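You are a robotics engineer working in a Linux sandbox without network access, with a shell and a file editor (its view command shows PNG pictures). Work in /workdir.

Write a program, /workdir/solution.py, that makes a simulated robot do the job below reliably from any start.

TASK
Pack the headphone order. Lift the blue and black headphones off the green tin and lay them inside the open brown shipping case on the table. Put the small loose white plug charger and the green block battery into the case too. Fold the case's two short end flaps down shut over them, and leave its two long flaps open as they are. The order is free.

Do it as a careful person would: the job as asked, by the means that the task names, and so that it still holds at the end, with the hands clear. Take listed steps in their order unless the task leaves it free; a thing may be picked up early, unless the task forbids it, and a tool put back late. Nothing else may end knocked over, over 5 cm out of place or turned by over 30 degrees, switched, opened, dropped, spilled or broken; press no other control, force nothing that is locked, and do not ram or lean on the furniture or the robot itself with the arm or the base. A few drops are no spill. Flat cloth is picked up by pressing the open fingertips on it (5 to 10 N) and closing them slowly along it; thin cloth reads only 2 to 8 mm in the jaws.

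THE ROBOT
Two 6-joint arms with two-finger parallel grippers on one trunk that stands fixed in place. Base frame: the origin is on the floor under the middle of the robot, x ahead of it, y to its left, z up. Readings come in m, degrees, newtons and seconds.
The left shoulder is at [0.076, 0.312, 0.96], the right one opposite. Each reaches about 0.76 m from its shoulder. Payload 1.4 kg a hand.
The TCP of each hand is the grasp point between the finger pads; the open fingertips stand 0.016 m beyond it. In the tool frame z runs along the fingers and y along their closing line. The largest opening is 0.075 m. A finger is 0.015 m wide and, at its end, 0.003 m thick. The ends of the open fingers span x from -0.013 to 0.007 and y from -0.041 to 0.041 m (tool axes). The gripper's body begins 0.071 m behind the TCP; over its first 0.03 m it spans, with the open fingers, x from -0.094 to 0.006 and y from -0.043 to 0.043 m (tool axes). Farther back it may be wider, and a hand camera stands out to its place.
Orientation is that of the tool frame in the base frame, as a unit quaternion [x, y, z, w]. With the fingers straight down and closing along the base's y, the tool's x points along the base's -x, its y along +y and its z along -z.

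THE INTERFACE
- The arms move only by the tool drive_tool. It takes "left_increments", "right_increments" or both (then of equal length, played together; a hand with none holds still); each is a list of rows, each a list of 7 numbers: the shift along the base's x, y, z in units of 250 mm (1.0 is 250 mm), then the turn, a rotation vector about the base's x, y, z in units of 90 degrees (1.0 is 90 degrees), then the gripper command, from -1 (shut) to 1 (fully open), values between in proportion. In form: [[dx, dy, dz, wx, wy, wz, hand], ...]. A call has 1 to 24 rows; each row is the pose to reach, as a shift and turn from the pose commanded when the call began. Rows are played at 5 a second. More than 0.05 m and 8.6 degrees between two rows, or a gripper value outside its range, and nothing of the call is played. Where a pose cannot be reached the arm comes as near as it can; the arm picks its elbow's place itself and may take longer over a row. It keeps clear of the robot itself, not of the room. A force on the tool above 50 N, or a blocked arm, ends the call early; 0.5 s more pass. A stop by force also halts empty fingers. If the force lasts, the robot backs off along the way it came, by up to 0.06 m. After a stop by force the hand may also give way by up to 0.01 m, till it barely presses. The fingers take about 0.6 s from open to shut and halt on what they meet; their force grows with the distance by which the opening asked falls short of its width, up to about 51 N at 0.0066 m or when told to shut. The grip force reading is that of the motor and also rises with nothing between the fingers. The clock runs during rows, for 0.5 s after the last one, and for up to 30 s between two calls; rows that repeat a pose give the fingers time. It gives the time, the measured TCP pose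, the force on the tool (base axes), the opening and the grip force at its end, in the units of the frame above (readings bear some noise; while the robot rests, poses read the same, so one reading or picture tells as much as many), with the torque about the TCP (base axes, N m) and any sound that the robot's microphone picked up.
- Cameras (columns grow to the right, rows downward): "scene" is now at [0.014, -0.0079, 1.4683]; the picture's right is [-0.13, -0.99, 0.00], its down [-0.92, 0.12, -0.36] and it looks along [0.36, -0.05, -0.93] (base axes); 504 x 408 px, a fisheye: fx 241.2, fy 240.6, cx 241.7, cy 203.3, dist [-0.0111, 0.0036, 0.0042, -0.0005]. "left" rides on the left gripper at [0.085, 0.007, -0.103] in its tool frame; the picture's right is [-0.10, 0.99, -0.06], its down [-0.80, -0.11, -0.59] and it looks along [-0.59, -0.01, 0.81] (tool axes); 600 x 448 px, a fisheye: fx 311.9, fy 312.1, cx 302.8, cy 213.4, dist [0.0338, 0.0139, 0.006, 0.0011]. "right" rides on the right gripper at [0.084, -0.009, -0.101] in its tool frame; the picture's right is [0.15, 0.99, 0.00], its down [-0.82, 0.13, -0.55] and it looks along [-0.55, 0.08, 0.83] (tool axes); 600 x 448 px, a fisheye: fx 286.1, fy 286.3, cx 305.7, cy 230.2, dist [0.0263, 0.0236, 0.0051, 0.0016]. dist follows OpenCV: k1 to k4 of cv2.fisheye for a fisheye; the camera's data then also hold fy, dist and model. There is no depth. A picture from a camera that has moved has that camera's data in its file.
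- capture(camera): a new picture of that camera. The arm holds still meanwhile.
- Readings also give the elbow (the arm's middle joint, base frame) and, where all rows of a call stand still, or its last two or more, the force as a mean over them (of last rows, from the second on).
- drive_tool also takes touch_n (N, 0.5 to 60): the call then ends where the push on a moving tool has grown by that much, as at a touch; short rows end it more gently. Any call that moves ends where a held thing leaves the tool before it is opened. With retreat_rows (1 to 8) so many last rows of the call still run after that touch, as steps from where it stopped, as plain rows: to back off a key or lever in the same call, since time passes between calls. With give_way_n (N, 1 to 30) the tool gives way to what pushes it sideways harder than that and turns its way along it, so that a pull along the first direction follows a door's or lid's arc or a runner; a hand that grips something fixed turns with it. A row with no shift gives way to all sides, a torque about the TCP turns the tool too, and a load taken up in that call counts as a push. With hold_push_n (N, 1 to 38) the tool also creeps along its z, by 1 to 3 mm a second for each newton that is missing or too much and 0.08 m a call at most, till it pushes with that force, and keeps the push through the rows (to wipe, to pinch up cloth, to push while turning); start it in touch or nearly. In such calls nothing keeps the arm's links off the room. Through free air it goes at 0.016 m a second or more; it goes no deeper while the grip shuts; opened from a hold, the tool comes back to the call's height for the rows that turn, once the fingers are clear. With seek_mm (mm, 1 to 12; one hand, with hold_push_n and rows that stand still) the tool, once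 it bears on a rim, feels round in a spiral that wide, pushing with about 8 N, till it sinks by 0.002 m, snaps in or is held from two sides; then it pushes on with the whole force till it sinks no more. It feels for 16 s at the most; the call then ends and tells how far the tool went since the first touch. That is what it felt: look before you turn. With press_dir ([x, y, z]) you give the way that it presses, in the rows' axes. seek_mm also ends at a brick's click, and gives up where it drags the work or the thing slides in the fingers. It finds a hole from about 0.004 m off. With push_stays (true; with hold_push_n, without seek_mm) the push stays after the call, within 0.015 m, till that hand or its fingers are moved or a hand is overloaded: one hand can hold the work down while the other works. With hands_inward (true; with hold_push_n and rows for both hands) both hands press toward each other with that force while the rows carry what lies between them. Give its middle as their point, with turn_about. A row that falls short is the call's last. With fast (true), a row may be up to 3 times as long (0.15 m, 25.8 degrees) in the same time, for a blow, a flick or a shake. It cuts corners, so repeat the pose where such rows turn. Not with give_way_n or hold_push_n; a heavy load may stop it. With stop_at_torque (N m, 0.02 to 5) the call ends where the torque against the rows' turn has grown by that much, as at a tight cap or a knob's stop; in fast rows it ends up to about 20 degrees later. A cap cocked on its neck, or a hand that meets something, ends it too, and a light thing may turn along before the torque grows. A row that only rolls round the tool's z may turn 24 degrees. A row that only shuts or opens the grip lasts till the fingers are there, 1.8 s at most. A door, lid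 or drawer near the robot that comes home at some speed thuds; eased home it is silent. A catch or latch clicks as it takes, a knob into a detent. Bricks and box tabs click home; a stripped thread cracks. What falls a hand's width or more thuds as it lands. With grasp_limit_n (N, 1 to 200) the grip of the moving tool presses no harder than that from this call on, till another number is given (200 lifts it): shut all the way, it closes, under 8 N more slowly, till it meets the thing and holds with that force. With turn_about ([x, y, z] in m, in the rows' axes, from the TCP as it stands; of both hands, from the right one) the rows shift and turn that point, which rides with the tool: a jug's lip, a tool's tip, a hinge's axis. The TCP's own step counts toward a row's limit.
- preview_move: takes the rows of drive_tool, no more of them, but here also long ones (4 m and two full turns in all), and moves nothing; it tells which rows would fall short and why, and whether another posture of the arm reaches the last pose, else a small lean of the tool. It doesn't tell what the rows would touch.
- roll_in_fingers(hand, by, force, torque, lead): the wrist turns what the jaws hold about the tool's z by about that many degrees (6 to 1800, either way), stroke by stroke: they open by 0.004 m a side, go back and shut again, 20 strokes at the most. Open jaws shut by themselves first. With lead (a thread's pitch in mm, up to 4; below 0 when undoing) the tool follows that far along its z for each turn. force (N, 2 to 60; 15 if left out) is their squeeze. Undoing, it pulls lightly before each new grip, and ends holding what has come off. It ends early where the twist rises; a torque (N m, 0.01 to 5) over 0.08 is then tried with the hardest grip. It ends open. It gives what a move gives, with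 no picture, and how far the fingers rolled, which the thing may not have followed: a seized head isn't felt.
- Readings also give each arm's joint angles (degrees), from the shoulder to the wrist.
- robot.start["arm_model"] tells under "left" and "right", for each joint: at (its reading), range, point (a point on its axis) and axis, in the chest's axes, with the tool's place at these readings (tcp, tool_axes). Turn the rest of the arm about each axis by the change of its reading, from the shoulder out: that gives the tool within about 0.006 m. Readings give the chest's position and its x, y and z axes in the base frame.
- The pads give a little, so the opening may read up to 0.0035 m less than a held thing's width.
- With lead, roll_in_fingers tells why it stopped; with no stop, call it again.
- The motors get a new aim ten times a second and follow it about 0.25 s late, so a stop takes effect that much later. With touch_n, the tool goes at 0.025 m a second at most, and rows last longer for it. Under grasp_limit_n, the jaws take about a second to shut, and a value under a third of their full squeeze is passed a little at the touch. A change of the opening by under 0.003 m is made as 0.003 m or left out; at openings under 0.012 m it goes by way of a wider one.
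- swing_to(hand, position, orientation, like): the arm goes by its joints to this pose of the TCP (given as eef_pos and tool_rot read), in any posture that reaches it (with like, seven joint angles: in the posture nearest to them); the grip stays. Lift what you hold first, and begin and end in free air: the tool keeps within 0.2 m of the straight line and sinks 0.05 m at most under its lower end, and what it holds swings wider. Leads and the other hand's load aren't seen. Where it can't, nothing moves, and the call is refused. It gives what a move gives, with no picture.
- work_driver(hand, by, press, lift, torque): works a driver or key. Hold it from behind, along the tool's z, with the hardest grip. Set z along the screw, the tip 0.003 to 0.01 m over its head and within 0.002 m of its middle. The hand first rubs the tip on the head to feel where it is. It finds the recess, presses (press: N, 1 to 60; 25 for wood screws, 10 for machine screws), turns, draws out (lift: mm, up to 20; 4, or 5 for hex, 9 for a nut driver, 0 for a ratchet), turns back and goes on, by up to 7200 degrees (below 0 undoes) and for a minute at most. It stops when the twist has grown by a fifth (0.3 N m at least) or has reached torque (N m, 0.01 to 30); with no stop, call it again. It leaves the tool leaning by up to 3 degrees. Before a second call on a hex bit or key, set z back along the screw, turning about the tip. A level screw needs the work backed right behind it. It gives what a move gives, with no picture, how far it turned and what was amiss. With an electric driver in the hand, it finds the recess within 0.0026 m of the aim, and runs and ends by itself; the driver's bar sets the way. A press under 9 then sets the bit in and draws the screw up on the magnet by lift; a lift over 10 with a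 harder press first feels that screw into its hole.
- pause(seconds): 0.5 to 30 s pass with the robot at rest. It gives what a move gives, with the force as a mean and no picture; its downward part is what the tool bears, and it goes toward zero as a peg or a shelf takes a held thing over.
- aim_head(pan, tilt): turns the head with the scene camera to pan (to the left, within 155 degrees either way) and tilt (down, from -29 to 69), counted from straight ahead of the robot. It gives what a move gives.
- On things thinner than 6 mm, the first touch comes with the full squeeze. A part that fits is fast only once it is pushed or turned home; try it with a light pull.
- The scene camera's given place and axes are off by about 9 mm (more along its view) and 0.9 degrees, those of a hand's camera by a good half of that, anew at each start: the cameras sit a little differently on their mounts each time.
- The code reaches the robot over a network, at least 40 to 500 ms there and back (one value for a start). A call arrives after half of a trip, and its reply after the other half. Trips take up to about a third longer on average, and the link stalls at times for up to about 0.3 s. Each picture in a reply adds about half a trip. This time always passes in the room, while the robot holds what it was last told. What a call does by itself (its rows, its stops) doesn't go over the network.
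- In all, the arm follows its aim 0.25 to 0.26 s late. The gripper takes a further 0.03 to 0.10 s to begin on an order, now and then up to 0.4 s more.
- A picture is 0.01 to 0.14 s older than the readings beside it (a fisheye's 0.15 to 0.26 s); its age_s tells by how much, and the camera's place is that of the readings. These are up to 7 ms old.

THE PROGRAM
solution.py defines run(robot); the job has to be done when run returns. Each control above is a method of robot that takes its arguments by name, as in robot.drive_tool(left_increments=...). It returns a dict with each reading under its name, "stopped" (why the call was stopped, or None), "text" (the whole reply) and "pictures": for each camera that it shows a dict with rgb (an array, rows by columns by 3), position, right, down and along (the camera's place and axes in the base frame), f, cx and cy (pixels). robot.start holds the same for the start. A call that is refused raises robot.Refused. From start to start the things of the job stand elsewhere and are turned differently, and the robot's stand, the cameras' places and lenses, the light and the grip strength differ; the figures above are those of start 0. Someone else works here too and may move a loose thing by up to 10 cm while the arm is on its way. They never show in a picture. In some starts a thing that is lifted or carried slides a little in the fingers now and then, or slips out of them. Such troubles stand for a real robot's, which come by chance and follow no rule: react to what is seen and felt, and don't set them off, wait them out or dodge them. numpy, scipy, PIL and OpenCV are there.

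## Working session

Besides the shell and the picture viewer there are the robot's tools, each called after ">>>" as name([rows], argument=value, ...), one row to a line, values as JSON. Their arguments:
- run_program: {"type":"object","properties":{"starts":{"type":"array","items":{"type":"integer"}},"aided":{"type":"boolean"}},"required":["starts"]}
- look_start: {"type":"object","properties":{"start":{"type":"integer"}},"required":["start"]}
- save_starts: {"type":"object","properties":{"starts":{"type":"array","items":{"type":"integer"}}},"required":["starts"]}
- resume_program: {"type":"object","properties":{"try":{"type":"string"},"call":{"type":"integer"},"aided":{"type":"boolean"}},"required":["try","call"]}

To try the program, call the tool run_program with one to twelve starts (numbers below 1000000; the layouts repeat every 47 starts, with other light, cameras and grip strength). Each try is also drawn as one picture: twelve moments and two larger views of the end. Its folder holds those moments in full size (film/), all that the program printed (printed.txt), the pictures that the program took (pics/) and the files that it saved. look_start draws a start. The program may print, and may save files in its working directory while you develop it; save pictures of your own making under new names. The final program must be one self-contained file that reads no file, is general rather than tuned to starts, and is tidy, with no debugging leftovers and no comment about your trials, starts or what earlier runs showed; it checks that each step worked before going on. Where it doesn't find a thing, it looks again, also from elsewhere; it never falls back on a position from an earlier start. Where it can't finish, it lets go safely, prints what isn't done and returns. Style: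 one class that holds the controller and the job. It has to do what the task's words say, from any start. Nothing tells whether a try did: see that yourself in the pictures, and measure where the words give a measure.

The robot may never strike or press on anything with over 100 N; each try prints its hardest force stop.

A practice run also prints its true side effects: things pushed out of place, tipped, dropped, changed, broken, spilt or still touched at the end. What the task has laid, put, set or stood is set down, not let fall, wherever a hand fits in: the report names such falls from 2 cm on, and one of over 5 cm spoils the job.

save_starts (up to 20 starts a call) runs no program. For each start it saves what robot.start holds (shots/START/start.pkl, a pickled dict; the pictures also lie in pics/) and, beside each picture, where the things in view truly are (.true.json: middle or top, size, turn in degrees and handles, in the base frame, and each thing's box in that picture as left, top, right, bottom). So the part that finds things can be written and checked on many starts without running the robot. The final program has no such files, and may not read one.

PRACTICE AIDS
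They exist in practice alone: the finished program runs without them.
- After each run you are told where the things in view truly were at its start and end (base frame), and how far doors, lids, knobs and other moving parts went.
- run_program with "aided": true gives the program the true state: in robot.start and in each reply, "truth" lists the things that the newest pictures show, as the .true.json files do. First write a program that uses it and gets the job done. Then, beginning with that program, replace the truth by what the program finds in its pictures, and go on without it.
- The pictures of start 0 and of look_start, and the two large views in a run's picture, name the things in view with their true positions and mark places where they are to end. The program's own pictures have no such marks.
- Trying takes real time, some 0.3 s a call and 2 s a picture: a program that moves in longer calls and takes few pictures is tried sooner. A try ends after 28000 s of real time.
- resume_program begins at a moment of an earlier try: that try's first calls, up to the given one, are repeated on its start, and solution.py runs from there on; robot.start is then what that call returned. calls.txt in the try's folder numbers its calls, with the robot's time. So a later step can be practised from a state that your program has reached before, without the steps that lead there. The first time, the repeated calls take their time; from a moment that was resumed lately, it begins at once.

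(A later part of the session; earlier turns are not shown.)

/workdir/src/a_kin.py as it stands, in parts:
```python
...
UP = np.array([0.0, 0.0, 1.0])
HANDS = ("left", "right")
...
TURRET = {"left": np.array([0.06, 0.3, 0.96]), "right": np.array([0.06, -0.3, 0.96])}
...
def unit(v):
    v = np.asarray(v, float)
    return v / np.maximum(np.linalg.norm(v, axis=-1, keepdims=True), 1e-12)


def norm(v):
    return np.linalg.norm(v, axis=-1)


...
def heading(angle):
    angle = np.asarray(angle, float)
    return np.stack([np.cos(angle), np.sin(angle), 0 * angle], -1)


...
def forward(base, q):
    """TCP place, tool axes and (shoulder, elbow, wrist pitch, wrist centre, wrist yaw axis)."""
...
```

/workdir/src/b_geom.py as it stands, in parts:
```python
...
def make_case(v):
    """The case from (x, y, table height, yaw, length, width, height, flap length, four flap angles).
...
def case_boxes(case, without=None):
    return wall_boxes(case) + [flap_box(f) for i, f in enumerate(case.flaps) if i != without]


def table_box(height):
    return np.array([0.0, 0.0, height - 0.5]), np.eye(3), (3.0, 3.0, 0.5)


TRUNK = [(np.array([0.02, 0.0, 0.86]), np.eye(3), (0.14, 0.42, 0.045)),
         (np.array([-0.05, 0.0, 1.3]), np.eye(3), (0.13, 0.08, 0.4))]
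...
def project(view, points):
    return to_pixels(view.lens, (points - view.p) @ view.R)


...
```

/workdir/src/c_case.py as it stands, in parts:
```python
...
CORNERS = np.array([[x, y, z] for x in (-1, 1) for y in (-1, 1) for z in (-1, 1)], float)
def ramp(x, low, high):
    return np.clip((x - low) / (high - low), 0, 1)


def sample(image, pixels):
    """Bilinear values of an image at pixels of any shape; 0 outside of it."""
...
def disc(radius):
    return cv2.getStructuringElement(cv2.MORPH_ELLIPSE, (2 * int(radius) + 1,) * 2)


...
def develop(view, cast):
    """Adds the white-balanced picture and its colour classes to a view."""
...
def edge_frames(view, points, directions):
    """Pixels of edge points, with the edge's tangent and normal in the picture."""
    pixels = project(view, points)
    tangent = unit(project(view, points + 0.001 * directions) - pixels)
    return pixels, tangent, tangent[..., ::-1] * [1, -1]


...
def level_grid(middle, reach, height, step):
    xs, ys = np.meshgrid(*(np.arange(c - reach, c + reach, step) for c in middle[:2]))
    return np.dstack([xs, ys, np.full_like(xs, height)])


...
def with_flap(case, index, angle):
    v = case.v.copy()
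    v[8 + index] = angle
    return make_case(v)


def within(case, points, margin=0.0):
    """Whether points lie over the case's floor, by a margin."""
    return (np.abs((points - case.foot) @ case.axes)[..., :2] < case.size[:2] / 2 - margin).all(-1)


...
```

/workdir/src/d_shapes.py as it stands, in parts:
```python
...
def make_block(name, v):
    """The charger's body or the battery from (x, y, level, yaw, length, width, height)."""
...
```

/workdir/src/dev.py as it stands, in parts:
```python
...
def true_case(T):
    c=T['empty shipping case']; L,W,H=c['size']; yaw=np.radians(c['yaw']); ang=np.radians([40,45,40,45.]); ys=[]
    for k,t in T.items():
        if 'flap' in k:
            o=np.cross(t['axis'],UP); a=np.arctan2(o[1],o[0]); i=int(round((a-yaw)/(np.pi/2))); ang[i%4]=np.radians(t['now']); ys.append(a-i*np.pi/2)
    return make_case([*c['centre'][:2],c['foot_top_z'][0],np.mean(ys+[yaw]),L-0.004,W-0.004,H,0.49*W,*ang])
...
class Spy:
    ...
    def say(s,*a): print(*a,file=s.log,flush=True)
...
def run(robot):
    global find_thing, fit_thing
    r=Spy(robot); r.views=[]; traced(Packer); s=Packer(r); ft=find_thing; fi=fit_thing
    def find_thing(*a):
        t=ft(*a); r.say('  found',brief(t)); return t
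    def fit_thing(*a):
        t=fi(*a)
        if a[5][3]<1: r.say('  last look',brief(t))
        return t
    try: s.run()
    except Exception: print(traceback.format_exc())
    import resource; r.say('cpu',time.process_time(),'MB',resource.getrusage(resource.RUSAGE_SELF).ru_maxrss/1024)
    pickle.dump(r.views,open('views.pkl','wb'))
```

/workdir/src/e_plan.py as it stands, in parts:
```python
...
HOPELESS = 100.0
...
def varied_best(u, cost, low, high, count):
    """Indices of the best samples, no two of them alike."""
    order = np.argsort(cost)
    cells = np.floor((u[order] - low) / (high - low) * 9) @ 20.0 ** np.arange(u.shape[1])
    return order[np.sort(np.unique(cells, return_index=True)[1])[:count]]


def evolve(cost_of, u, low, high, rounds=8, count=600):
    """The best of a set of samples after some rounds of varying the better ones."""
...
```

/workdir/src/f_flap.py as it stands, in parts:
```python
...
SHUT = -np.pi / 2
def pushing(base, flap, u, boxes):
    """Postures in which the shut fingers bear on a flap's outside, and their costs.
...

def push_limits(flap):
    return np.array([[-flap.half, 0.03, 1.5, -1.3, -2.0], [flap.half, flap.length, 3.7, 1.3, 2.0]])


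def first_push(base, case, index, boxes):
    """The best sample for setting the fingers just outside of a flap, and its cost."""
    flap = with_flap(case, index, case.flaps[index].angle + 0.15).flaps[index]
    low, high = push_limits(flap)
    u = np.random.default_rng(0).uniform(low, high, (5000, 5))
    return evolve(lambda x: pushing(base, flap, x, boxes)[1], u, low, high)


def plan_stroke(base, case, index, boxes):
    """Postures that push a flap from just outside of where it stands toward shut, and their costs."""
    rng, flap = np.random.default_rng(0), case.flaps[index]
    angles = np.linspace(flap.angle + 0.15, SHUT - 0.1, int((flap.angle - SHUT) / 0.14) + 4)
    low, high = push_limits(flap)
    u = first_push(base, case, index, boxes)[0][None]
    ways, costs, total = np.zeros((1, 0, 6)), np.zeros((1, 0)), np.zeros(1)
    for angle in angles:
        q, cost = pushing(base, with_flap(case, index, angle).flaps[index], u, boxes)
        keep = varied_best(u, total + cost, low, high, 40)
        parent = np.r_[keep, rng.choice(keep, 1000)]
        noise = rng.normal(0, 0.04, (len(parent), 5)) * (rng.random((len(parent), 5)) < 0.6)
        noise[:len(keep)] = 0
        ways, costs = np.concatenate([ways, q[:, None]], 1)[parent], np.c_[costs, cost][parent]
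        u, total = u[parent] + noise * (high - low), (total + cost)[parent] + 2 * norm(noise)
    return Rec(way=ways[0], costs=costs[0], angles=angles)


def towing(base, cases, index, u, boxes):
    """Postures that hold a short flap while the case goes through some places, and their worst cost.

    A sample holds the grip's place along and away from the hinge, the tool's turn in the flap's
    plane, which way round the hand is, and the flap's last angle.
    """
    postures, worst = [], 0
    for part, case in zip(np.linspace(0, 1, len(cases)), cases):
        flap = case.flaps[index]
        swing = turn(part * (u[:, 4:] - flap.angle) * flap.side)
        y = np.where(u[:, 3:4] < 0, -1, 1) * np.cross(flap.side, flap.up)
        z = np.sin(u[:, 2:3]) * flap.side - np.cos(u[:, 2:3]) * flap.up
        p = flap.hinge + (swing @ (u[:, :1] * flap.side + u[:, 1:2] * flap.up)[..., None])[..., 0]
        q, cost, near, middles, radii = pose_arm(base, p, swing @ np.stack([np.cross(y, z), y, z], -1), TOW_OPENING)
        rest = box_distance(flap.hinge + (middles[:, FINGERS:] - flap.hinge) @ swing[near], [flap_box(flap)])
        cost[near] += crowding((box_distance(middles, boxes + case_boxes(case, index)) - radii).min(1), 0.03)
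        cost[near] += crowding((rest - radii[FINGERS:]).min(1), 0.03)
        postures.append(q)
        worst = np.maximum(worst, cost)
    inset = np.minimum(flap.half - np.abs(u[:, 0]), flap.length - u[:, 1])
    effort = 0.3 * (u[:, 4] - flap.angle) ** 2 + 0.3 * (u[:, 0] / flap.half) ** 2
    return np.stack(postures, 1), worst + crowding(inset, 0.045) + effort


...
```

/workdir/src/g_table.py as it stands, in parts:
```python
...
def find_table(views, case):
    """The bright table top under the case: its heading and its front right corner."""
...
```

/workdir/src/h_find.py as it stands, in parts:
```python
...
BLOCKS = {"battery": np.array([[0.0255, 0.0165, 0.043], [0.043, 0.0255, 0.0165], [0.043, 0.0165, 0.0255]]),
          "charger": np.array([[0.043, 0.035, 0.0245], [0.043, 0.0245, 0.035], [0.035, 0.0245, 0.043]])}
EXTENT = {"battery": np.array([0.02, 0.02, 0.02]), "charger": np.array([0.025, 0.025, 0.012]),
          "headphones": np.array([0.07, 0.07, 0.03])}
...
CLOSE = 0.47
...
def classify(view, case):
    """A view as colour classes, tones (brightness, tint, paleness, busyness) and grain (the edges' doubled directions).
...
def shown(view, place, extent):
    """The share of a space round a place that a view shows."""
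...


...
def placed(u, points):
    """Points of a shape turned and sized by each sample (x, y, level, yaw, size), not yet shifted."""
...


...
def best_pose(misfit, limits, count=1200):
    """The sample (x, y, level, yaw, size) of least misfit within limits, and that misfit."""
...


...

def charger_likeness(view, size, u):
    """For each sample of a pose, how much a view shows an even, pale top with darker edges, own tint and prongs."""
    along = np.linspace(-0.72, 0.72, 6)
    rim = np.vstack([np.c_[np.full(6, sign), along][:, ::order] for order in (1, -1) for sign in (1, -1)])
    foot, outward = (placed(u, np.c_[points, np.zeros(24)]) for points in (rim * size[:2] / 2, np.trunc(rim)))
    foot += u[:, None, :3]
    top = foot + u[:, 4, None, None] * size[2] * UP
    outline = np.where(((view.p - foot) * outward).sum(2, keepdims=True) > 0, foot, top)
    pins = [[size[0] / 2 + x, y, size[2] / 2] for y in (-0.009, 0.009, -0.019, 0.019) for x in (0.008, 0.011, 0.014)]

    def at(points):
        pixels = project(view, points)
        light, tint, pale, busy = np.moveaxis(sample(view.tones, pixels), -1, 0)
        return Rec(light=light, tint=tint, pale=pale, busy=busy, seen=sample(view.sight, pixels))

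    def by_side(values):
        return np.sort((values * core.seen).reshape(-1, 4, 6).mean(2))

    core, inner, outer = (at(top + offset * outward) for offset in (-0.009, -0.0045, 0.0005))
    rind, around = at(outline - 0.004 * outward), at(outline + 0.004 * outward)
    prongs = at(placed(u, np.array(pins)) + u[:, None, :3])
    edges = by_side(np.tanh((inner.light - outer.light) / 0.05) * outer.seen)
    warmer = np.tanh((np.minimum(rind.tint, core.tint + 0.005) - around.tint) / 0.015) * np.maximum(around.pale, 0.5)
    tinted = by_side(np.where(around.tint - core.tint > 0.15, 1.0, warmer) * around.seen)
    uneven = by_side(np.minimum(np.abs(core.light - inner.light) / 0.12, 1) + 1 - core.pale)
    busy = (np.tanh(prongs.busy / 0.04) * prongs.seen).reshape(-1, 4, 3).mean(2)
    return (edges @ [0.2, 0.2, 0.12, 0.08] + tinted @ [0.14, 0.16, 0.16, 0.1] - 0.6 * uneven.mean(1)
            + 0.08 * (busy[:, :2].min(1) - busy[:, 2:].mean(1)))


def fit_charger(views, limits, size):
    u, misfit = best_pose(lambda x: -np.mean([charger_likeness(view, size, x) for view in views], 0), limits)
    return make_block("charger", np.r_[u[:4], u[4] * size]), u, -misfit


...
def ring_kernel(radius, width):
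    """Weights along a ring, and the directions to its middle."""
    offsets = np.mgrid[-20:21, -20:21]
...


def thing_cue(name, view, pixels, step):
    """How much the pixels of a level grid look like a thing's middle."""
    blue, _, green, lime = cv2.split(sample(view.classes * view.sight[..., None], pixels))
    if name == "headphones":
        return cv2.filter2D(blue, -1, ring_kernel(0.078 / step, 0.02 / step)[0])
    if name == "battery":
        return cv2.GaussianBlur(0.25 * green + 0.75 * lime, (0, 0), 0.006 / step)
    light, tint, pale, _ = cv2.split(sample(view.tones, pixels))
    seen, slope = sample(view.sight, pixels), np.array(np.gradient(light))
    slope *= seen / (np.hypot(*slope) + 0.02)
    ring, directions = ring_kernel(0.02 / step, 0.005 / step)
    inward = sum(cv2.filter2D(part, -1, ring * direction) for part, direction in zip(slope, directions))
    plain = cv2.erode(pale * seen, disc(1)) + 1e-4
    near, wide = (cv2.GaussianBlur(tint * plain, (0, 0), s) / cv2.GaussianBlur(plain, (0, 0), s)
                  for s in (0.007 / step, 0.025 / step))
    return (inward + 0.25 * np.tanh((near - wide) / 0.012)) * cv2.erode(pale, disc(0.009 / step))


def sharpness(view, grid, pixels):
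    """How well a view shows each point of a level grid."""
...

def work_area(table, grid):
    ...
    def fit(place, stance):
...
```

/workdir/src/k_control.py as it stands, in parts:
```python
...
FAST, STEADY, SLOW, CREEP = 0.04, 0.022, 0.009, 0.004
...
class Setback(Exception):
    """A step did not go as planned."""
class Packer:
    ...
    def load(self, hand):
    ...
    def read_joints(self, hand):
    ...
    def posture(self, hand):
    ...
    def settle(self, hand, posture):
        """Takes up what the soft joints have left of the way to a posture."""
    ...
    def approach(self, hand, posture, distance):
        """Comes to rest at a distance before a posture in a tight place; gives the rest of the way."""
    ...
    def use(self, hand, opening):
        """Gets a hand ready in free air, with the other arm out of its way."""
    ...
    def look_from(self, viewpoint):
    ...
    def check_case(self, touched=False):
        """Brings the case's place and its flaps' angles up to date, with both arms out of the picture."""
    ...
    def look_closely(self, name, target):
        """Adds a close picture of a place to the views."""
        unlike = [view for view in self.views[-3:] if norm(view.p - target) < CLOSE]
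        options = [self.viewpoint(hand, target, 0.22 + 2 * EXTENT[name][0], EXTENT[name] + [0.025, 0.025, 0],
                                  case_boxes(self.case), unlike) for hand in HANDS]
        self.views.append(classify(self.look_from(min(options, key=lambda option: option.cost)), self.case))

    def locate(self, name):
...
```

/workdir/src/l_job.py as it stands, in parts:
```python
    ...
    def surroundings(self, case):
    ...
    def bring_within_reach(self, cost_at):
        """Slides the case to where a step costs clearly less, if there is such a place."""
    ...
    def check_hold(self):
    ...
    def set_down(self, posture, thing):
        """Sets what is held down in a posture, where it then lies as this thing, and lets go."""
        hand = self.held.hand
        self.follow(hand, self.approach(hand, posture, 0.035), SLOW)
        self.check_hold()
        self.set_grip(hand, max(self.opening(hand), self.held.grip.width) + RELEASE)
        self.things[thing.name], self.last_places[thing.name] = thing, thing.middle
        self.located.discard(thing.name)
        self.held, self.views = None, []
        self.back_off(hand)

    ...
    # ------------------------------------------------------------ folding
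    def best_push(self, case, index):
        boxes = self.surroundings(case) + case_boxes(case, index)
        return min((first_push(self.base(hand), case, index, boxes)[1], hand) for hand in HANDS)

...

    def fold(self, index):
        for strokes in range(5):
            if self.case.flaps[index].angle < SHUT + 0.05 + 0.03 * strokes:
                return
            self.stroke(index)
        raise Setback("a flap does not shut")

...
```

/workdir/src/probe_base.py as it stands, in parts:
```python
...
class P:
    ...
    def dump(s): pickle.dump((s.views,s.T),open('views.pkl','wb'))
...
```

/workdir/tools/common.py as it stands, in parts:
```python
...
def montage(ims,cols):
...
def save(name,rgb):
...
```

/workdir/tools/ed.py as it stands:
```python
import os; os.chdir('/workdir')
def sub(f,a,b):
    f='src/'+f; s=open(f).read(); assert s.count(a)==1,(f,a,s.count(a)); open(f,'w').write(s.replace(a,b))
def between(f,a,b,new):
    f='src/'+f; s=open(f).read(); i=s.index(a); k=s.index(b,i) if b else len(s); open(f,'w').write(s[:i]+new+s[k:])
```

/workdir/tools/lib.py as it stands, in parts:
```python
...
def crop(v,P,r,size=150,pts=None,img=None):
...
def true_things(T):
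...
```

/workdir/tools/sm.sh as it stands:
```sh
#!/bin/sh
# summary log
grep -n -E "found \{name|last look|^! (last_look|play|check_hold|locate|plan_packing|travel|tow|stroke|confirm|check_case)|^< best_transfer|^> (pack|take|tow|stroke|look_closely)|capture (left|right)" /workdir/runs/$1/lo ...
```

```bash
cd /workdir/tools; cat > train.py <<'EOF'
from lib import *
pos,neg=[],[]
for f in ('/tmp/d1.pkl','/tmp/d2.pkl'):
    a,b=pickle.load(open(f,'rb')); pos+=a; neg+=b
for x in pos+neg: del x.view.classes
def f32(v): return Rec(**{**vars(v),**{n:getattr(v,n).astype(np.float32) for n in ('sight','tones','grain')}})
NAMES='out0 out1 out23 crease upright prongal prongbusy edge01 edge23 tint01 tint23 uneven notpale busytop busyside shadow slot cross'.split()
def marks(view,size,u):
    along = np.linspace(-0.68, 0.68, 5)
    normals = heading(np.arange(4) * np.pi / 2).round()
    outward = placed(u * [1,1,1,1,0]+[0,0,0,0,1], normals)[:, :, None]
    sideways = np.roll(outward, -1, 1)
    half = (size[[0, 1, 0, 1]] / 2 * u[:, 4:])[..., None, None]
    foot = u[:, None, None, :3] + outward * half + sideways * np.roll(half, 1, 1) * along[:, None]
    rise = u[:, 4, None, None, None] * size[2] * UP
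    top = foot + rise
    facing = (unit(view.p - foot[:, :, 2]) * outward[:, :, 0]).sum(2)
    outline = np.where(facing[..., None, None] > 0, foot, top)
    def at(points, direction=None):
        pixels = project(view, points)
        light, tint, pale, busy = np.moveaxis(sample(view.tones, pixels), -1, 0)
        r = Rec(light=light, tint=tint, pale=pale, busy=np.tanh(busy/0.04), seen=sample(view.sight, pixels))
        if direction is not None:
            x, y = np.moveaxis(unit(project(view, points + 0.001 * direction) - pixels), -1, 0)
            g = sample(view.grain, pixels)
            r.edge = ((g[..., 0] * (y * y - x * x) - g[..., 1] * 2 * x * y) * r.seen).mean(-1)
        return r
    core, inner, outer = (at(top + offset * outward) for offset in (-0.009, -0.0045, 0.0005))
    rind, around = at(outline - 0.004 * outward), at(outline + 0.004 * outward)
    def by_side(values): return np.sort((values * core.seen).mean(2))
    out = np.sort(at(outline - 0.001 * outward, sideways).edge)
    wf = ramp(facing, 0.1, 0.5)
    crease = (at(top - 0.0015 * outward, sideways).edge * wf).sum(1) / (wf.sum(1) + 0.5)
    corner = u[:, None, None, :3] + outward * (half - 0.001) + sideways * (np.roll(half, 1, 1) - 0.001) + rise * np.array([0.3, 0.5, 0.7])[:, None]
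    nxt = np.roll(facing, -1, 1)
    wv = (facing * nxt < 0) * ramp(np.maximum(facing, nxt), 0.1, 0.5)
    upright = (at(corner, UP).edge * wv).sum(1) / (wv.sum(1) + 0.5)
    pins = u[:, None, None, :3] + placed(u, np.array([[size[0] / 2 + x, y, size[2] / 2] for y in (-0.0095, 0.0095, -0.019, 0.019) for x in (0.006, 0.009, 0.012, 0.015)])).reshape(-1, 4, 4, 3)
    pr = at(pins, outward[:, :1]); pb = (pr.busy * pr.seen).mean(2)
    edges = by_side(np.tanh((inner.light - outer.light) / 0.05) * outer.seen)
    warmer = np.tanh((np.minimum(rind.tint, core.tint + 0.005) - around.tint) / 0.015) * np.maximum(around.pale, 0.5)
    tinted = by_side(np.where(around.tint - core.tint > 0.15, 1.0, warmer) * around.seen)
    side = at(foot + 0.5 * rise)
    busyside = ((side.busy * side.seen)[:, 1::2].mean(2) * wf[:, 1::2]).sum(1)
    slot = np.tanh(np.maximum(side.light[:, 2, [0, 4]].min(1) - side.light[:, 2, 2],0) / 0.5) * wf[:, 2] * side.seen[:, 2, 2]
    near, far = at(outline + 0.002 * outward), at(outline + 0.009 * outward)
    shadow = by_side(np.tanh((far.light - near.light) / 0.08) * far.seen).mean(1)
    cross = at(top - 0.007 * outward, outward).edge.mean(1)
    return np.c_[out[:, 0], out[:, 1], out[:, 2:].mean(1), crease, upright, pr.edge[:, :2].min(1), pb[:, :2].min(1) - pb[:, 2:].mean(1),
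        edges[:, :2].mean(1), edges[:, 2:].mean(1), tinted[:, :2].mean(1), tinted[:, 2:].mean(1),
        -by_side(np.minimum(np.abs(core.light - inner.light) / 0.12, 1)).mean(1), -by_side(2 - core.pale-rind.pale).mean(1)/2, -by_side(core.busy).mean(1), -busyside, shadow, slot, -cross]
S=BLOCKS['charger']
def errors(x,u):
    d=u[:,:3]-x.u[:3]; ray=unit(x.u[:3]-x.view.p); d=d-np.outer(d@ray,ray)
    return norm(d),np.abs((u[:,3]-x.u[3]+np.pi/2)%np.pi-np.pi/2)
def evaluate(score,show=True):
    R=[]
    for x in pos:
        v=f32(x.view); g=np.r_[x.u[:3],0,1.05]; fr=np.array([0.015,0.015,0.002,3.5,0.17])
        u,m=best_pose(lambda u:-score(v,S[0],u),np.array([g-fr,g+fr])); e=errors(x,u[None]); R.append((-m,e[0][0],e[1][0],x.inside)); x.fit=u; x.q=-m
    N=[]
    for x in neg:
        v=f32(x.view); fr=np.array([0.015,0.015,0.002,3.5,0.17]); u,m=best_pose(lambda u:-score(v,S[0],u),np.array([x.u-fr,x.u+fr]),600); N.append(-m); x.fit=u; x.q=-m
    R=np.array(R); o=R[:,3]==0; N=np.array(N)
    print('table pos',o.sum(),'q pct',np.percentile(R[o,0],[2,10,25,50]),'bad yaw',(R[o,2]>0.2).sum(),'bad pos',(R[o,1]>0.010).sum(),'med err',np.median(R[o,1:3],0)*[1000,57],'| inside',np.percentile(R[~o,0],[2,10,50]),(R[~o,2]>0.2).sum(),'| neg',np.percentile(N,[50,90,98,100]),'AUC',(R[o,0][:,None]>N).mean().round(4),flush=True)
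    return R,N
if __name__=='__main__':
    evaluate(charger_likeness)
    w=np.array([.15,.15,.15,.05,.1,.2,.1,.15,.1,.15,.1,.3,.6,.2,.1,.1,.1,.1]); w0=w.copy(); NEG=[]; PAIR=[]
    for it in range(3):
        evaluate(lambda v,s,u:marks(v,s,u)@w); P=[]
        NEG+=[marks(f32(x.view),S[0],x.fit[None])[0] for x in neg]
        for i,x in enumerate(pos):
            v=f32(x.view); fr=np.array([0.009,0.009,0.002,0.08,0.04])
            u,m=best_pose(lambda u:-marks(v,S[0],u)@w,np.array([x.u-fr,x.u+fr]),400); P.append(marks(v,S[0],u[None])[0])
            y=Rec(view=x.view,u=u); g=np.r_[x.u[:3],0,1.05]; fr=np.array([0.018,0.018,0.002,3.5,0.17])
            def mis(u):
                a,b=errors(y,u); return -marks(v,S[0],u)@w+5*((a<0.006)&(b<0.22))
            un,_=best_pose(mis,np.array([g-fr,g+fr]),800); PAIR.append((i,marks(v,S[0],un[None])[0]))
        P=np.array(P); Nn=np.array(NEG); I=[i for i,_ in PAIR]; Q=np.array([q for _,q in PAIR]); wt=np.array([0.3 if x.inside else 1 for x in pos])
        sp=lambda z:np.logaddexp(0,z/0.06)*0.06
        def loss(w): return (wt*sp(0.68-P@w)).mean()+sp(Nn@w-0.38).mean()+(wt[I]*sp(0.15-(P[I]-Q)@w)).mean()+0.04*((w-0.5*w0)**2).sum()
        w=optimize.minimize(loss,w,bounds=[(0,2)]*len(w)).x
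        print(dict(zip(NAMES,w.round(2))),flush=True)
    evaluate(lambda v,s,u:marks(v,s,u)@w); np.save('/tmp/w.npy',w)
EOF
timeout 570 python train.py
```

```text
table pos 197 q pct [0.26  0.461 0.662 0.854] bad yaw 24 bad pos 19 med err [4.699 1.929] | inside [0.844 1.075 1.134] 0 | neg [0.356 0.534 0.641 0.805] AUC 0.9321
table pos 197 q pct [0.347 0.45  0.548 0.721] bad yaw 2 bad pos 9 med err [3.821 1.683] | inside [0.763 0.913 1.022] 0 | neg [0.167 0.304 0.38  0.598] AUC 0.9927
{'out0': 0.16, 'out1': 0.2, 'out23': 0.15, 'crease': 0.31, 'upright': 0.09, 'prongal': 0.21, 'prongbusy': 0.2, 'edge01': 0.0, 'edge23': 0.01, 'tint01': 0.03, 'tint23': 0.12, 'uneven': 0.08, 'notpale': 0.32, 'busytop': 0.07, 'busyside': 0.0, 'shadow': 0.43, 'slot': 0.24, 'cross': 0.01}
table pos 197 q pct [0.578 0.762 0.875 0.975] bad yaw 7 bad pos 9 med err [4.117 1.65 ] | inside [0.883 0.992 1.142] 0 | neg [0.283 0.461 0.58  0.751] AUC 0.9987
{'out0': 0.15, 'out1': 0.21, 'out23': 0.16, 'crease': 0.32, 'upright': 0.15, 'prongal': 0.23, 'prongbusy': 0.17, 'edge01': 0.0, 'edge23': 0.0, 'tint01': 0.08, 'tint23': 0.11, 'uneven': 0.09, 'notpale': 0.35, 'busytop': 0.13, 'busyside': 0.03, 'shadow': 0.4, 'slot': 0.2, 'cross': 0.01}
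table pos 197 q pct [0.575 0.721 0.846 0.96 ] bad yaw 3 bad pos 6 med err [3.82  1.767] | inside [0.873 0.981 1.14 ] 0 | neg [0.238 0.392 0.517 0.708] AUC 0.9992
{'out0': 0.17, 'out1': 0.2, 'out23': 0.15, 'crease': 0.31, 'upright': 0.17, 'prongal': 0.25, 'prongbusy': 0.16, 'edge01': 0.01, 'edge23': 0.0, 'tint01': 0.09, 'tint23': 0.14, 'uneven': 0.13, 'notpale': 0.36, 'busytop': 0.12, 'busyside': 0.04, 'shadow': 0.37, 'slot': 0.22, 'cross': 0.0}
table pos 197 q pct [0.56  0.737 0.853 0.955] bad yaw 2 bad pos 7 med err [3.946 1.753] | inside [0.856 0.99  1.161] 0 | neg [0.231 0.37  0.51  0.702] AUC 0.9994
```

```bash
cd /workdir/tools; cat > /tmp/e.py <<'EOF'
exec(open('/workdir/tools/ed.py').read())
between('h_find.py','def charger_likeness','def fit_charger','''def tones_at(view, points):
    pixels = project(view, points)
    light, tint, pale, busy = np.moveaxis(sample(view.tones, pixels), -1, 0)
    return Rec(light=light, tint=tint, pale=pale, busy=np.tanh(busy / 0.04), seen=sample(view.sight, pixels))


def edge_along(view, points, direction):
    """How clearly a view shows an edge through each row of points, along a direction."""
    pixels, tangent, _ = edge_frames(view, points, direction)
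    (x, y), (even, odd) = np.moveaxis(tangent, -1, 0), np.moveaxis(sample(view.grain, pixels), -1, 0)
    return ((even * (y * y - x * x) - odd * 2 * x * y) * sample(view.sight, pixels)).mean(-1)


def charger_likeness(view, size, u):
    """For each sample of a pose, how much a view shows a plain, pale block with its shadow, prongs and socket.

    The arrays run over the samples, the block's four sides and some points along each side.
    """
    def blend(values, weights):
        return (values * weights).sum(1) / (weights.sum(1) + 0.5)

    origin, scale = u[:, None, None, :3], u[:, 4, None, None, None]
    outward = heading(u[:, 3:4] + np.arange(4) * np.pi / 2)[:, :, None]
    to_side, rise = outward * scale * size[[0, 1, 0, 1], None, None] / 2, scale * size[2] * UP
    sideways, to_corner = np.roll(outward, -1, 1), np.roll(to_side, -1, 1)
    foot = origin + to_side + to_corner * np.linspace(-0.68, 0.68, 5)[:, None]
    facing = (unit(view.p - foot) * outward)[:, :, 2].sum(2)
    outline, shows = foot + rise * (facing <= 0)[..., None, None], ramp(facing, 0.1, 0.5)
    uprights = origin + 0.95 * (to_side + to_corner) + rise * np.c_[[0.3, 0.5, 0.7]]
    stands_out = (facing * np.roll(facing, -1, 1) < 0) * np.maximum(shows, np.roll(shows, -1, 1))
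    edges = (np.sort(edge_along(view, outline - 0.001 * outward, sideways)) @ [0.18, 0.2, 0.08, 0.07]
             + 0.3 * blend(edge_along(view, foot + rise - 0.0015 * outward, sideways), shows)
             + 0.17 * blend(edge_along(view, uprights, UP), stands_out))

    core, inner = (tones_at(view, foot + rise - inset * outward) for inset in (0.009, 0.0045))
    rind, near, around, far = (tones_at(view, outline + gap * outward) for gap in (-0.004, 0.002, 0.004, 0.009))
    warmer = np.tanh((np.minimum(rind.tint, core.tint + 0.005) - around.tint) / 0.015) * np.maximum(around.pale, 0.5)
    tinted = np.where(around.tint - core.tint > 0.15, 1.0, warmer) * around.seen
    shadow = np.tanh((far.light - near.light) / 0.08) * far.seen
    uneven = np.minimum(np.abs(core.light - inner.light) / 0.12, 1) + core.busy
    faces = (0.23 * tinted + 0.37 * shadow - 0.13 * uneven - 0.18 * (2 - core.pale - rind.pale)) * core.seen

    end, spread = (origin + to_side + rise / 2)[:, :1], sideways[:, :1] * np.reshape([-1, 1, -2, 2], (4, 1, 1))
    pins = end + 0.0095 * spread + outward[:, :1] * np.c_[[0.006, 0.009, 0.012, 0.015]]
    prongs, back = tones_at(view, pins), tones_at(view, (foot + rise / 2)[:, 2])
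    busy = (prongs.busy * prongs.seen).mean(2)
    socket = np.tanh(2 * np.maximum(back.light[:, ::4].min(1) - back.light[:, 2], 0)) * back.seen[:, 2] * shows[:, 2]
    return (edges + faces.mean((1, 2)) + 0.25 * edge_along(view, pins[:, :2], outward[:, :1]).min(1)
            + 0.16 * (busy[:, :2].min(1) - busy[:, 2:].mean(1)) + 0.22 * socket)


''')
sub('h_find.py','u[4] * size]), u, -misfit','u[4] * size]), u, -0.95 * misfit') if 0 else None
EOF
python /tmp/e.py; cat > t.py <<'EOF'
from train import *
R,N=evaluate(charger_likeness); ims=[]
def pic(x,s=0):
    t=make_block('charger',np.r_[x.fit[:4],x.fit[4]*S[s]]); pts=t.middle+(CORNERS*t.body[2])@t.body[1].T; pts=np.vstack([pts,t.middle+t.body[1][:,0]*np.c_[[0.03,0.033,0.036]]])
    im=crop(x.view,x.u[:3]+0.012*UP,0.06,150,pts); cv2.putText(im,'%s %.2f'%(x.tag,x.q),(2,12),0,0.42,(255,0,255)); return im
ims+=[pic(x) for x in sorted(neg,key=lambda x:-x.q)[:10]]+[pic(x) for x in sorted(pos,key=lambda x:x.q)[:10]]+[pic(x) for x,r in zip(pos,R) if r[1]>0.01 or r[2]>0.2][:10]
save('a.png',montage(ims,10))
print('prong end right',np.mean([np.cos(x.fit[3]-x.u[3])>0 for x in pos]))
EOF
python t.py
```

```text
table pos 197 q pct [0.549 0.742 0.856 0.958] bad yaw 3 bad pos 8 med err [3.672 1.607] | inside [0.873 1.003 1.165] 0 | neg [0.223 0.377 0.526 0.718] AUC 0.9991
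prong end right 0.961864406779661
```

View /workdir/view/a.png

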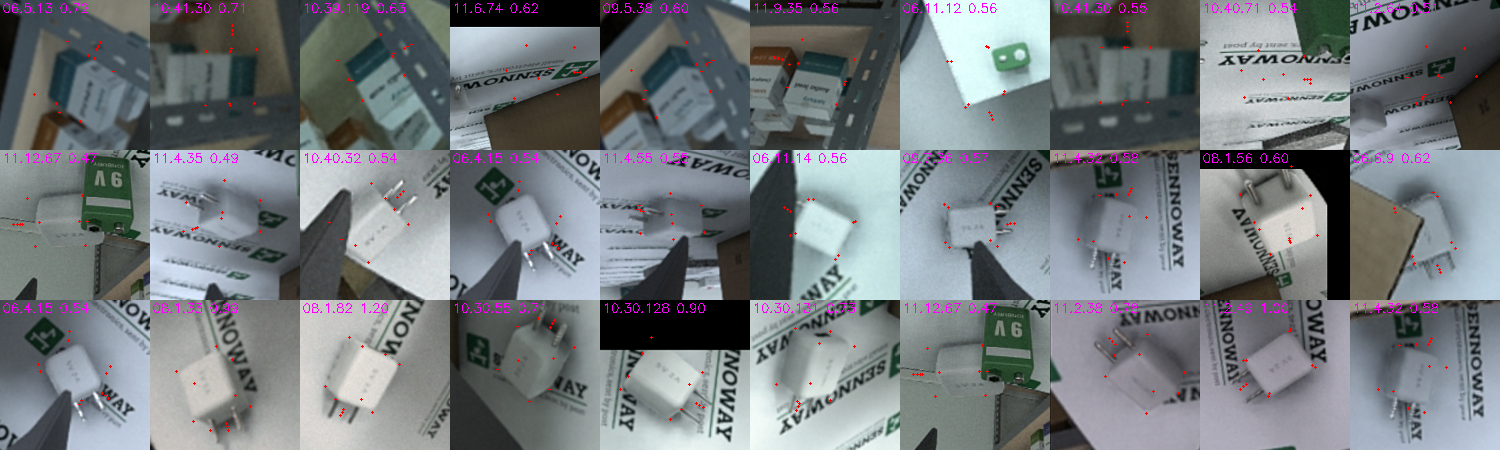

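```bash
cd /workdir/tools; cat > t_cue.py <<'EOF'
from lib import *
def cues(view,pixels,step):
    light, tint, pale, busy = cv2.split(sample(view.tones, pixels))
    seen, raw = sample(view.sight, pixels), np.array(np.gradient(light))
    slope = raw*seen / (np.hypot(*raw) + 0.02)
    ring, directions = ring_kernel(0.02 / step, 0.005 / step)
    inward = sum(cv2.filter2D(part, -1, ring * direction) for part, direction in zip(slope, directions))
    plain = cv2.erode(pale * seen, disc(1)) + 1e-4
    near, wide = (cv2.GaussianBlur(tint * plain, (0, 0), s) / cv2.GaussianBlur(plain, (0, 0), s) for s in (0.007 / step, 0.025 / step))
    t=np.tanh((near - wide) / 0.012); m=cv2.erode(pale, disc(0.009 / step))
    cl=cv2.GaussianBlur(cv2.morphologyEx(light,cv2.MORPH_CLOSE,disc(1)),(0,0),0.7); g=np.array(np.gradient(cl)); g*=seen/(np.hypot(*g)+0.01)
    ring2, directions = ring_kernel(0.031 / step, 0.005 / step)
    outw=-sum(cv2.filter2D(part, -1, ring2 * direction) for part, direction in zip(g, directions))
    rough=cv2.GaussianBlur(np.tanh(np.hypot(*raw)/0.06),(0,0),0.005/step)
    return [(inward+0.25*t)*m,(inward+0.25*t+0.5*outw)*m,(inward+0.25*t+0.5*outw-0.3*rough)*m,(inward+0.25*t+outw-0.5*rough)*m,(inward+0.12*t+outw-0.5*rough)*m*seen,(inward+0.25*t+1.5*outw-0.5*rough)*m]
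R=[]
for run in sys.argv[1:]:
    try: D=pickle.load(open(f'/workdir/runs/{run}/views.pkl','rb'))
    except Exception: continue
    table=None
    for i,d in enumerate(D):
        v=Rec(**d); v.free=v.free.astype(np.float32)
        if i==0: develop(v,v.cast); table=find_table([v],make_case(D[7]['case']))
        th=true_things(v.T).get('charger')
        if i<7 or v.camera=='scene' or th is None: continue
        case=make_case(v.case); P=th.middle
        if not 0.22<norm(v.p-P)<CLOSE or within(case,P): continue
        develop(v,v.cast); w=classify(v,case)
        if shown(w,P,EXTENT['charger'])<0.7: continue
        grid=level_grid(P,0.35,case.table+0.023,0.002); px=project(w,grid); wt=sharpness(w,grid,px); r=[]
        for c in cues(w,px,0.002):
            score=wt*c/(wt+0.3)*work_area(table,grid); peak=(score==ndimage.maximum_filter(score,25))&(score>0.004)
            pl=grid[peak][np.argsort(-score[peak])]; r.append(([k for k,p in enumerate(pl) if np.abs(p-P)[:2].max()<0.018]+[99])[0])
        R.append(r)
R=np.array(R); print(len(R),'top1',(R==0).sum(0),'top3',(R<3).sum(0),'top5',(R<5).sum(0))
EOF
python t_cue.py $(cd ../runs; ls -d 008* 009* 010* 011* | grep -v start16); cd ..; echo; grep -E "best_push|best_tow|^> (tow|stroke|bring)" runs/011_start9/log.txt | grep -v "^> best" | sed -E 's/< best_push //; s/ [0-9.]+s$//' | tr '\n' ' ' | cut -c1-1800; echo; echo; sh tools/sm.sh 011_start2 170 | grep -E "take|tow"; grep -A22 "^> set_down.*charger" runs/011_start2/log.txt | grep -E "#|set_" | cut -c1-150
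```

```text
100 top1 [81 85 85 84 81 79] top3 [87 86 88 87 85 82] top5 [88 86 88 88 85 83]

> bring_within_reach <function Packer.plan_packing.<locals>.<lambda> at 0x7f611dba3920> < best_tow {hand=left index=0 cost=0.001 u=[-0.     0.087  0.088 -0.658  0.544]} > tow [0.498 0.136 0.827 3.016] < best_tow {hand=left index=0 cost=0.001 u=[-0.     0.087  0.088 -0.658  0.544]} > stroke 2 (0.873, right) > stroke 2 (1.019, right) > stroke 2 (1.021, right) > stroke 2 (1.016, right) > tow [0.598 0.243 0.827 3.038] < best_tow {hand=left index=0 cost=0.001 u=[ 0.001  0.086  0.086 -0.007  0.58 ]} > stroke 0 (0.011, right) 


112:< best_transfer {hand=left cost=1.054 taken=0.187 u=[-0.028 -0.058 0.014 0.005 -0.001 -0.016 -0.001 1.194 0.085 0.344]} 0.3s
115:< best_transfer {hand=left cost=0.500 taken=0.456 u=[-0.726 0.072 -0.027 -0.001 0.001 -0.028 -0.025 0.571 -0.013 0.099]} 1.1s
117:> take {hand=left cost=0.500 taken=0.456 u=[-0.726 0.072 -0.027 -0.001 0.001 -0.028 -0.025 0.571 -0.013 0.099]}
172:< best_transfer {hand=left cost=0.744 taken=0.129 u=[-0.045 -0.007 0.02 0.004 0.004 -0.017 -0.003 1.255 0.043 0.301]} 0.3s
175:< best_transfer {hand=right cost=12.124 taken=0.392 u=[-0.742 0.025 0.171 -0. -0.001 -0.019 0.035 0.81 0.013 0.042]} 0.3s
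178:< best_transfer {hand=right cost=20.053 taken=18.270 u=[-0.262 0. -0.272 0.003 -0.001 -0.028 0.055 0.969 0.041 0.509]} 0.3s
180:< best_transfer {hand=right cost=1.610 taken=0.306 u=[-0.619 0.063 -0.101 0.002 0.002 -0.026 0.041 -1.364 -0.151 -0.083]} 0.3s
182:< best_transfer {hand=right cost=12.255 taken=10.940 u=[-0.8 -0.349 -0.534 -0. 0.004 -0.027 0.046 -1.349 -0.04 0.051]} 0.2s
184:< best_transfer {hand=right cost=3.522 taken=0.165 u=[-0.467 -0.036 0.075 -0.001 0.002 0.034 -0.043 1.133 0.123 -0.163]} 0.3s
186:< best_transfer {hand=right cost=19.732 taken=16.520 u=[-0.763 -0.14 0.099 0.001 0. 0.09 -0.041 0.724 -0.12 -0.04 ]} 0.3s
188:< best_transfer {hand=right cost=3.308 taken=0.630 u=[-0.275 -0.091 -0.224 -0. 0.005 -0.023 0.034 1.869 0.347 0.565]} 0.3s
190:< best_transfer {hand=right cost=9.855 taken=8.978 u=[-0.796 -0.279 0.247 -0. 0.005 -0.028 0.045 -1.617 0.063 0.219]} 0.3s
192:< best_transfer {hand=right cost=5.040 taken=2.065 u=[-0.206 -0.101 -0.442 -0.003 0.003 0.004 0.005 1.425 0.271 0.246]} 0.3s
194:< best_transfer {hand=right cost=2.294 taken=0.366 u=[-0.78 0.001 0.008 0.002 0.002 -0.023 0.034 -1.303 -0.313 -0.041]} 0.3s
196:< best_transfer {hand=right cost=4.961 taken=0.752 u=[-0.456 -0.141 -0.058 -0. 0.004 0.045 -0.007 1.704 0.446 0.005]} 0.3s
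198:< best_transfer {hand=right cost=3.461 taken=0.851 u=[-0.369 -0.036 0.109 0.001 0.004 -0.024 0.035 1.289 0.326 0.653]} 0.3s
200:< best_transfer {hand=right cost=18.723 taken=16.052 u=[-0.428 -0.221 -0.032 0. 0.005 -0.024 0.034 1.295 0.147 0.496]} 0.3s
202:< best_transfer {hand=right cost=11.688 taken=7.359 u=[-0.822 -0.04 0.48 0.003 0.002 0.033 -0.042 1.614 0.375 0.027]} 0.2s
204:< best_transfer {hand=right cost=2.933 taken=0.312 u=[-0.267 0.053 -0.151 -0.001 0.002 -0.025 0.038 1.648 0.313 0.631]} 0.3s
206:< best_transfer {hand=right cost=5.453 taken=3.432 u=[-0.312 -0.212 -0.028 0.001 0.004 -0.026 0.048 0.997 -0.018 0.387]} 0.3s
208:< best_transfer {hand=right cost=1.529 taken=0.376 u=[-0.578 -0.027 -0.077 -0.003 0.001 -0.027 0.043 -1.466 -0.117 -0.178]} 0.3s
210:< best_transfer {hand=right cost=4.602 taken=1.203 u=[-0.524 -0.152 -0.057 -0.001 0.003 0.085 -0.053 1.006 -0.109 -0.309]} 0.3s
212:< best_transfer {hand=right cost=9.094 taken=6.831 u=[-0.242 -0.206 -0.566 -0.002 0.004 -0.023 0.046 1.291 0.198 0.591]} 0.3s
214:< best_transfer {hand=right cost=12.124 taken=0.392 u=[-0.742 0.025 0.171 -0. -0.001 -0.019 0.035 0.81 0.013 0.042]} 0.3s
217:> tow [0.489 0.052 0.713 2.955]
248:< best_transfer {hand=left cost=0.520 taken=0.216 u=[-0.037 -0.044 0.065 0.004 0.002 -0.017 -0.002 1.299 -0.021 0.201]} 0.3s
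251:< best_transfer {hand=right cost=4.019 taken=0.386 u=[-0.763 -0.103 -0.125 0.001 0.001 0.014 -0.059 1.538 0.164 0.048]} 0.3s
253:> take {hand=right cost=4.019 taken=0.386 u=[-0.763 -0.103 -0.125 0.001 0.001 0.014 -0.059 1.538 0.164 0.048]}
308:< best_transfer {hand=left cost=3.028 taken=0.151 u=[-0.333 -0.005 0.026 -0.002 0.005 -0.034 -0.01 0.601 -0.248 0.087]} 0.4s
310:> take {hand=left cost=3.028 taken=0.151 u=[-0.333 -0.005 0.026 -0.002 0.005 -0.034 -0.01 0.601 -0.248 0.087]}
416:> tow [0.588 0.065 0.713 2.528]
> set_down [ 0.651  1.269  0.862  0.649  0.649 -1.258] {name=charger v=[ 0.495  0.112  0.718 -1.171  0.04   0.033  0.023]}
   #108 right 24 t 267.1 [0.5647, -0.046, 0.9956] F [-1.5, -1.2, -1.1] open 0.037 26.6  
   #109 right 10 t 269.9 [0.4823, 0.0782, 0.8797] F [-7.1, -6.1, -0.8] open 0.037 26.8  
   #111 capture scene
   #112 right 14 t 274.9 [0.4794, 0.1065, 0.7723] F [12.5, 8.2, -3.0] open 0.0367 26.2  
   #113 right 2 t 276.0 [0.4801, 0.1082, 0.7776] F [-2.0, -0.7, -2.6] open 0.0367 26.5  
   #114 right 1 t 276.9 [0.4854, 0.1121, 0.7873] F [8.9, 6.2, -2.1] open 0.0367 26.4  
   #115 right 5 t 278.6 [0.4989, 0.1235, 0.7716] F [-3.4, -3.1, 1.1] open 0.0367 25.9  
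> set_grip right 0.053
   #116 right 3 t 280.1 [0.4995, 0.1242, 0.7719] F [-2.5, -2.6, 1.1] open 0.0529 0.1  
   #117 right 17 t 284.2 [0.4981, 0.0931, 0.8693] F [-6.1, -4.6, -1.3] open 0.0529 0.1  
> set_grip right 0.075 15
   #118 right 3 t 285.8 [0.4986, 0.0934, 0.8699] F [0.1, -0.3, -1.6] open 0.0748 0.1  
```

```bash
cd /workdir/tools; cat > t.py <<'EOF'
from lib import *
import re
D=pickle.load(open('/workdir/runs/011_start9/views.pkl','rb')); L=open('/workdir/runs/011_start9/log.txt').read(); n=int(re.findall(r'#(\d+)',L[:L.index('> stroke 2')])[-1])
d=[d for d in D if d['n']>n][0]; case=make_case(d['case']); print(case.v, true_case(d['T']).v)
for h in HANDS:
    base=TURRET[h]+d['cal'][h][6:9]; boxes=TRUNK+[table_box(case.table+0.03)]+case_boxes(case,2)
    t0=time.time(); p=plan_stroke(base,case,2,boxes); print(h,p.costs.round(1),time.time()-t0)
    print('  each',np.array([first_push(base,with_flap(case,2,a-0.15),2,boxes)[1] for a in p.angles]).round(1))
D=pickle.load(open('/workdir/runs/011_start2/views.pkl','rb')); cal=D[-1]['cal']['right']; q=np.array([0.651,1.269,0.862,0.649,0.649,-1.258])
print(np.degrees(cal[:6]),cal[6:9],forward(TURRET['right']+cal[6:9],q)[0],forward(TURRET['right'],q-cal[:6])[0])
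EOF
python t.py
```

```text
[0.5   0.144 0.827 3.049 0.322 0.257 0.118 0.13  0.572 0.782 1.01  0.794] [0.498 0.146 0.824 3.052 0.327 0.263 0.12  0.131 0.559 0.789 0.963 0.791]
left [16.6 18.5 22.1 26.1 30.  37.7 38.5 37.2 26.3 24.  25.4 19.8 18.3 10.6  1.9  0.2  0.1  0.   0.   0.   0.   0. ] 0.19997811317443848
  each [16.6 16.6 16.3 16.1 14.8  9.1  5.1  3.9  3.1  1.9  0.9  0.4  0.2  0.1  0.   0.   0.   0.   0.   0.   0.   0. ]
right [ 0.9  1.4  2.6  5.7  8.1 10.3 14.3 14.1 13.5 15.  14.6 14.3 14.4 14.3 14.  14.4 14.  14.3 13.8 13.7 13.4 12.5] 0.1879420280456543
  each [0.9 1.4 2.4 3.7 5.  4.4 2.8 2.  1.4 1.  0.7 0.4 0.3 0.1 0.1 0.  0.  0.  0.  0.  0.  0. ]
[-0.401  0.551  0.187  4.096  0.097 -2.891] [0.013 0.005 0.004] [0.494 0.11  0.741] [0.491 0.119 0.749]
```

```bash
cd /workdir/tools; cat > /tmp/e.py <<'EOF'
exec(open('/workdir/tools/ed.py').read())
between('f_flap.py','def push_limits','def towing','''def plan_stroke(base, case, index, boxes):
    """Postures that push a flap from just outside of where it stands toward shut, as far as they can follow it.

    Their cost is the worst one till the flap stands upright or has got well on.
    """
    def cost_of(u, angle):
        return pushing(base, with_flap(case, index, angle).flaps[index], u, boxes)

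    rng, flap = np.random.default_rng(0), case.flaps[index]
    angles = np.linspace(flap.angle + 0.15, SHUT - 0.1, int((flap.angle - SHUT) / 0.14) + 4)
    low, high = np.array([[-flap.half, 0.03, 1.5, -1.3, -2.0], [flap.half, flap.length, 3.7, 1.3, 2.0]])
    u = evolve(lambda x: cost_of(x, angles[0])[1], rng.uniform(low, high, (5000, 5)), low, high)[0][None]
    ways, costs, total = np.zeros((1, 0, 6)), np.zeros((1, 0)), np.zeros(1)
    for angle in angles:
        q, cost = cost_of(u, angle)
        keep = varied_best(u, total + cost, low, high, 40)
        parent = np.r_[keep, rng.choice(keep, 1000)]
        noise = rng.normal(0, 0.04, (len(parent), 5)) * (rng.random((len(parent), 5)) < 0.6)
        noise[:len(keep)] = 0
        ways, costs = np.concatenate([ways, q[:, None]], 1)[parent], np.c_[costs, cost][parent]
        u, total = u[parent] + noise * (high - low), (total + cost)[parent] + 2 * norm(noise)
    count = np.argmax(np.r_[costs[0], np.inf] > np.clip(costs[0, :3].max() + 1, 3, 6))
    cost = costs[0, angles > min(flap.angle - 0.6, 0)].max() + 0.02 * min(costs[0].max(), 10)
    return Rec(way=ways[0, :count], angles=angles[:count], cost=cost + HOPELESS * (count < 3))


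''')
between('l_job.py','    def best_push','    def fold','''    def best_stroke(self, case, index):
        boxes = self.surroundings(case) + case_boxes(case, index)
        plans = [Rec(**vars(plan_stroke(self.base(hand), case, index, boxes)), hand=hand) for hand in HANDS]
        return min(plans, key=lambda plan: plan.cost)

    def stroke(self, index):
        """One stroke of the shut fingers, which pushes a flap as far as they can follow it."""
        plan = self.best_stroke(self.case, index)
        if plan.cost > 2.5:
            self.bring_within_reach(lambda case: self.best_stroke(case, index).cost)
            plan = self.best_stroke(self.case, index)
        if plan.cost > HOPELESS:
            raise Setback("a flap is out of reach")
        self.use(plan.hand, 0.0)
        self.follow(plan.hand, np.vstack([self.approach(plan.hand, plan.way[0], 0.035), plan.way[1:-2]]), SLOW)
        self.follow(plan.hand, plan.way[-2:], CREEP)
        self.case = with_flap(self.case, index, max(plan.angles[-1], SHUT))
        self.follow(plan.hand, plan.way[:-4:-1], SLOW)
        self.check_case(touched=True)

''')
sub('l_job.py','''        self.follow(hand, self.approach(hand, posture, 0.035), SLOW)
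        self.check_hold()
''','''        self.follow(hand, self.approach(hand, posture, 0.035), SLOW)
        self.settle(hand, posture)
        self.check_hold()
''')
sub('h_find.py','''    light, tint, pale, _ = cv2.split(sample(view.tones, pixels))
    seen, slope = sample(view.sight, pixels), np.array(np.gradient(light))
    slope *= seen / (np.hypot(*slope) + 0.02)
    ring, directions = ring_kernel(0.02 / step, 0.005 / step)
    inward = sum(cv2.filter2D(part, -1, ring * direction) for part, direction in zip(slope, directions))
''','''    light, tint, pale, _ = cv2.split(sample(view.tones, pixels))
    seen, unprinted = sample(view.sight, pixels), cv2.blur(cv2.morphologyEx(light, cv2.MORPH_CLOSE, disc(1)), (3, 3))
    outline = inward_rise(light, seen, 0.02 / step, 0.02) - 0.5 * inward_rise(unprinted, seen, 0.031 / step, 0.01)
    rough = cv2.GaussianBlur(np.tanh(np.hypot(*np.gradient(light)) / 0.06), (0, 0), 0.005 / step)
''')
sub('h_find.py','return (inward + 0.25 * np.tanh((near - wide) / 0.012)) * cv2.erode(pale, disc(0.009 / step))','return (0.08 + outline + 0.25 * np.tanh((near - wide) / 0.012) - 0.3 * rough) * cv2.erode(pale, disc(0.007 / step))')
sub('h_find.py','def thing_cue','''def inward_rise(image, seen, radius, noise):
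    """For each point of an image, how steadily the values rise toward it across a ring of some radius."""
    slope, (ring, directions) = np.array(np.gradient(image)), ring_kernel(radius, 2.5)
    slope *= seen / (np.hypot(*slope) + noise)
    return sum(cv2.filter2D(part, -1, ring * direction) for part, direction in zip(slope, directions))


def thing_cue''')
sub('k_control.py','''        self.views.append(classify(self.look_from(min(options, key=lambda option: option.cost)), self.case))
''','''        view = self.look_from(min(options, key=lambda option: option.cost))
        self.views = self.views[-13:] + [classify(view, self.case)]
''')
sub('dev.py','''    try: s.run()''','''    J=[]; pl=s.play; sg=s.set_grip; fo=s.follow; goal={}
    def play(hand,joints,**k):
        a=(s.aim[hand],s.read_joints(hand))
        try: pl(hand,joints,**k)
        finally: J.append((r.n,hand,*a,np.array(joints),s.read_joints(hand),s.state[hand+'_contact_force'],s.held and s.held.thing.name))
    def follow(hand,way,speed):
        goal[hand]=way[-1]; fo(hand,way,speed)
        r.say('      off',(np.subtract(*forward(TURRET[hand],[s.posture(hand),way[-1]])[0])*1000).round())
    s.play,s.follow=play,follow
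    try: s.run()''')
sub('dev.py',"    pickle.dump(r.views","    pickle.dump(J,open('joints.pkl','wb')); pickle.dump(r.views")
EOF
python /tmp/e.py; sed -i 's/for c in cues(w,px,0.002)/for c in [thing_cue("charger",w,px,0.002)]/; s/^        R.append(r)/        R.append(r)\n        if r[0]>4: print(run,v.n,r,round(float(over_table(table,P)),3),round(float((P-table.corner)@table.axes[:,0]),3),end="; ")/' t_cue.py; python t_cue.py $(cd ../runs; ls -d 008* 009* 010* 011* | grep -v start16); cd ..; ./build.sh; rm -rf runs/011_start16/pics runs/00[4-9]*/pics runs/010*/pics
```

```text
010_start30 55 [99] 0.12 0.206; 010_start39 75 [11] 0.035 0.109; 010_start39 98 [99] 0.035 0.109; 010_start46 32 [99] 0.055 0.226; 010_start46 54 [99] 0.055 0.226; 010_start46 144 [99] 0.055 0.226; 010_start46 221 [99] 0.055 0.226; 011_start2 38 [99] 0.084 0.183; 011_start2 64 [5] 0.084 0.183; 011_start4 55 [99] 0.145 0.158; 011_start8 85 [99] 0.065 0.065; 011_start9 35 [99] 0.028 0.324; 011_start9 61 [10] 0.028 0.324; 100 top1 [84] top3 [87] top5 [87]
1946 solution.py
```

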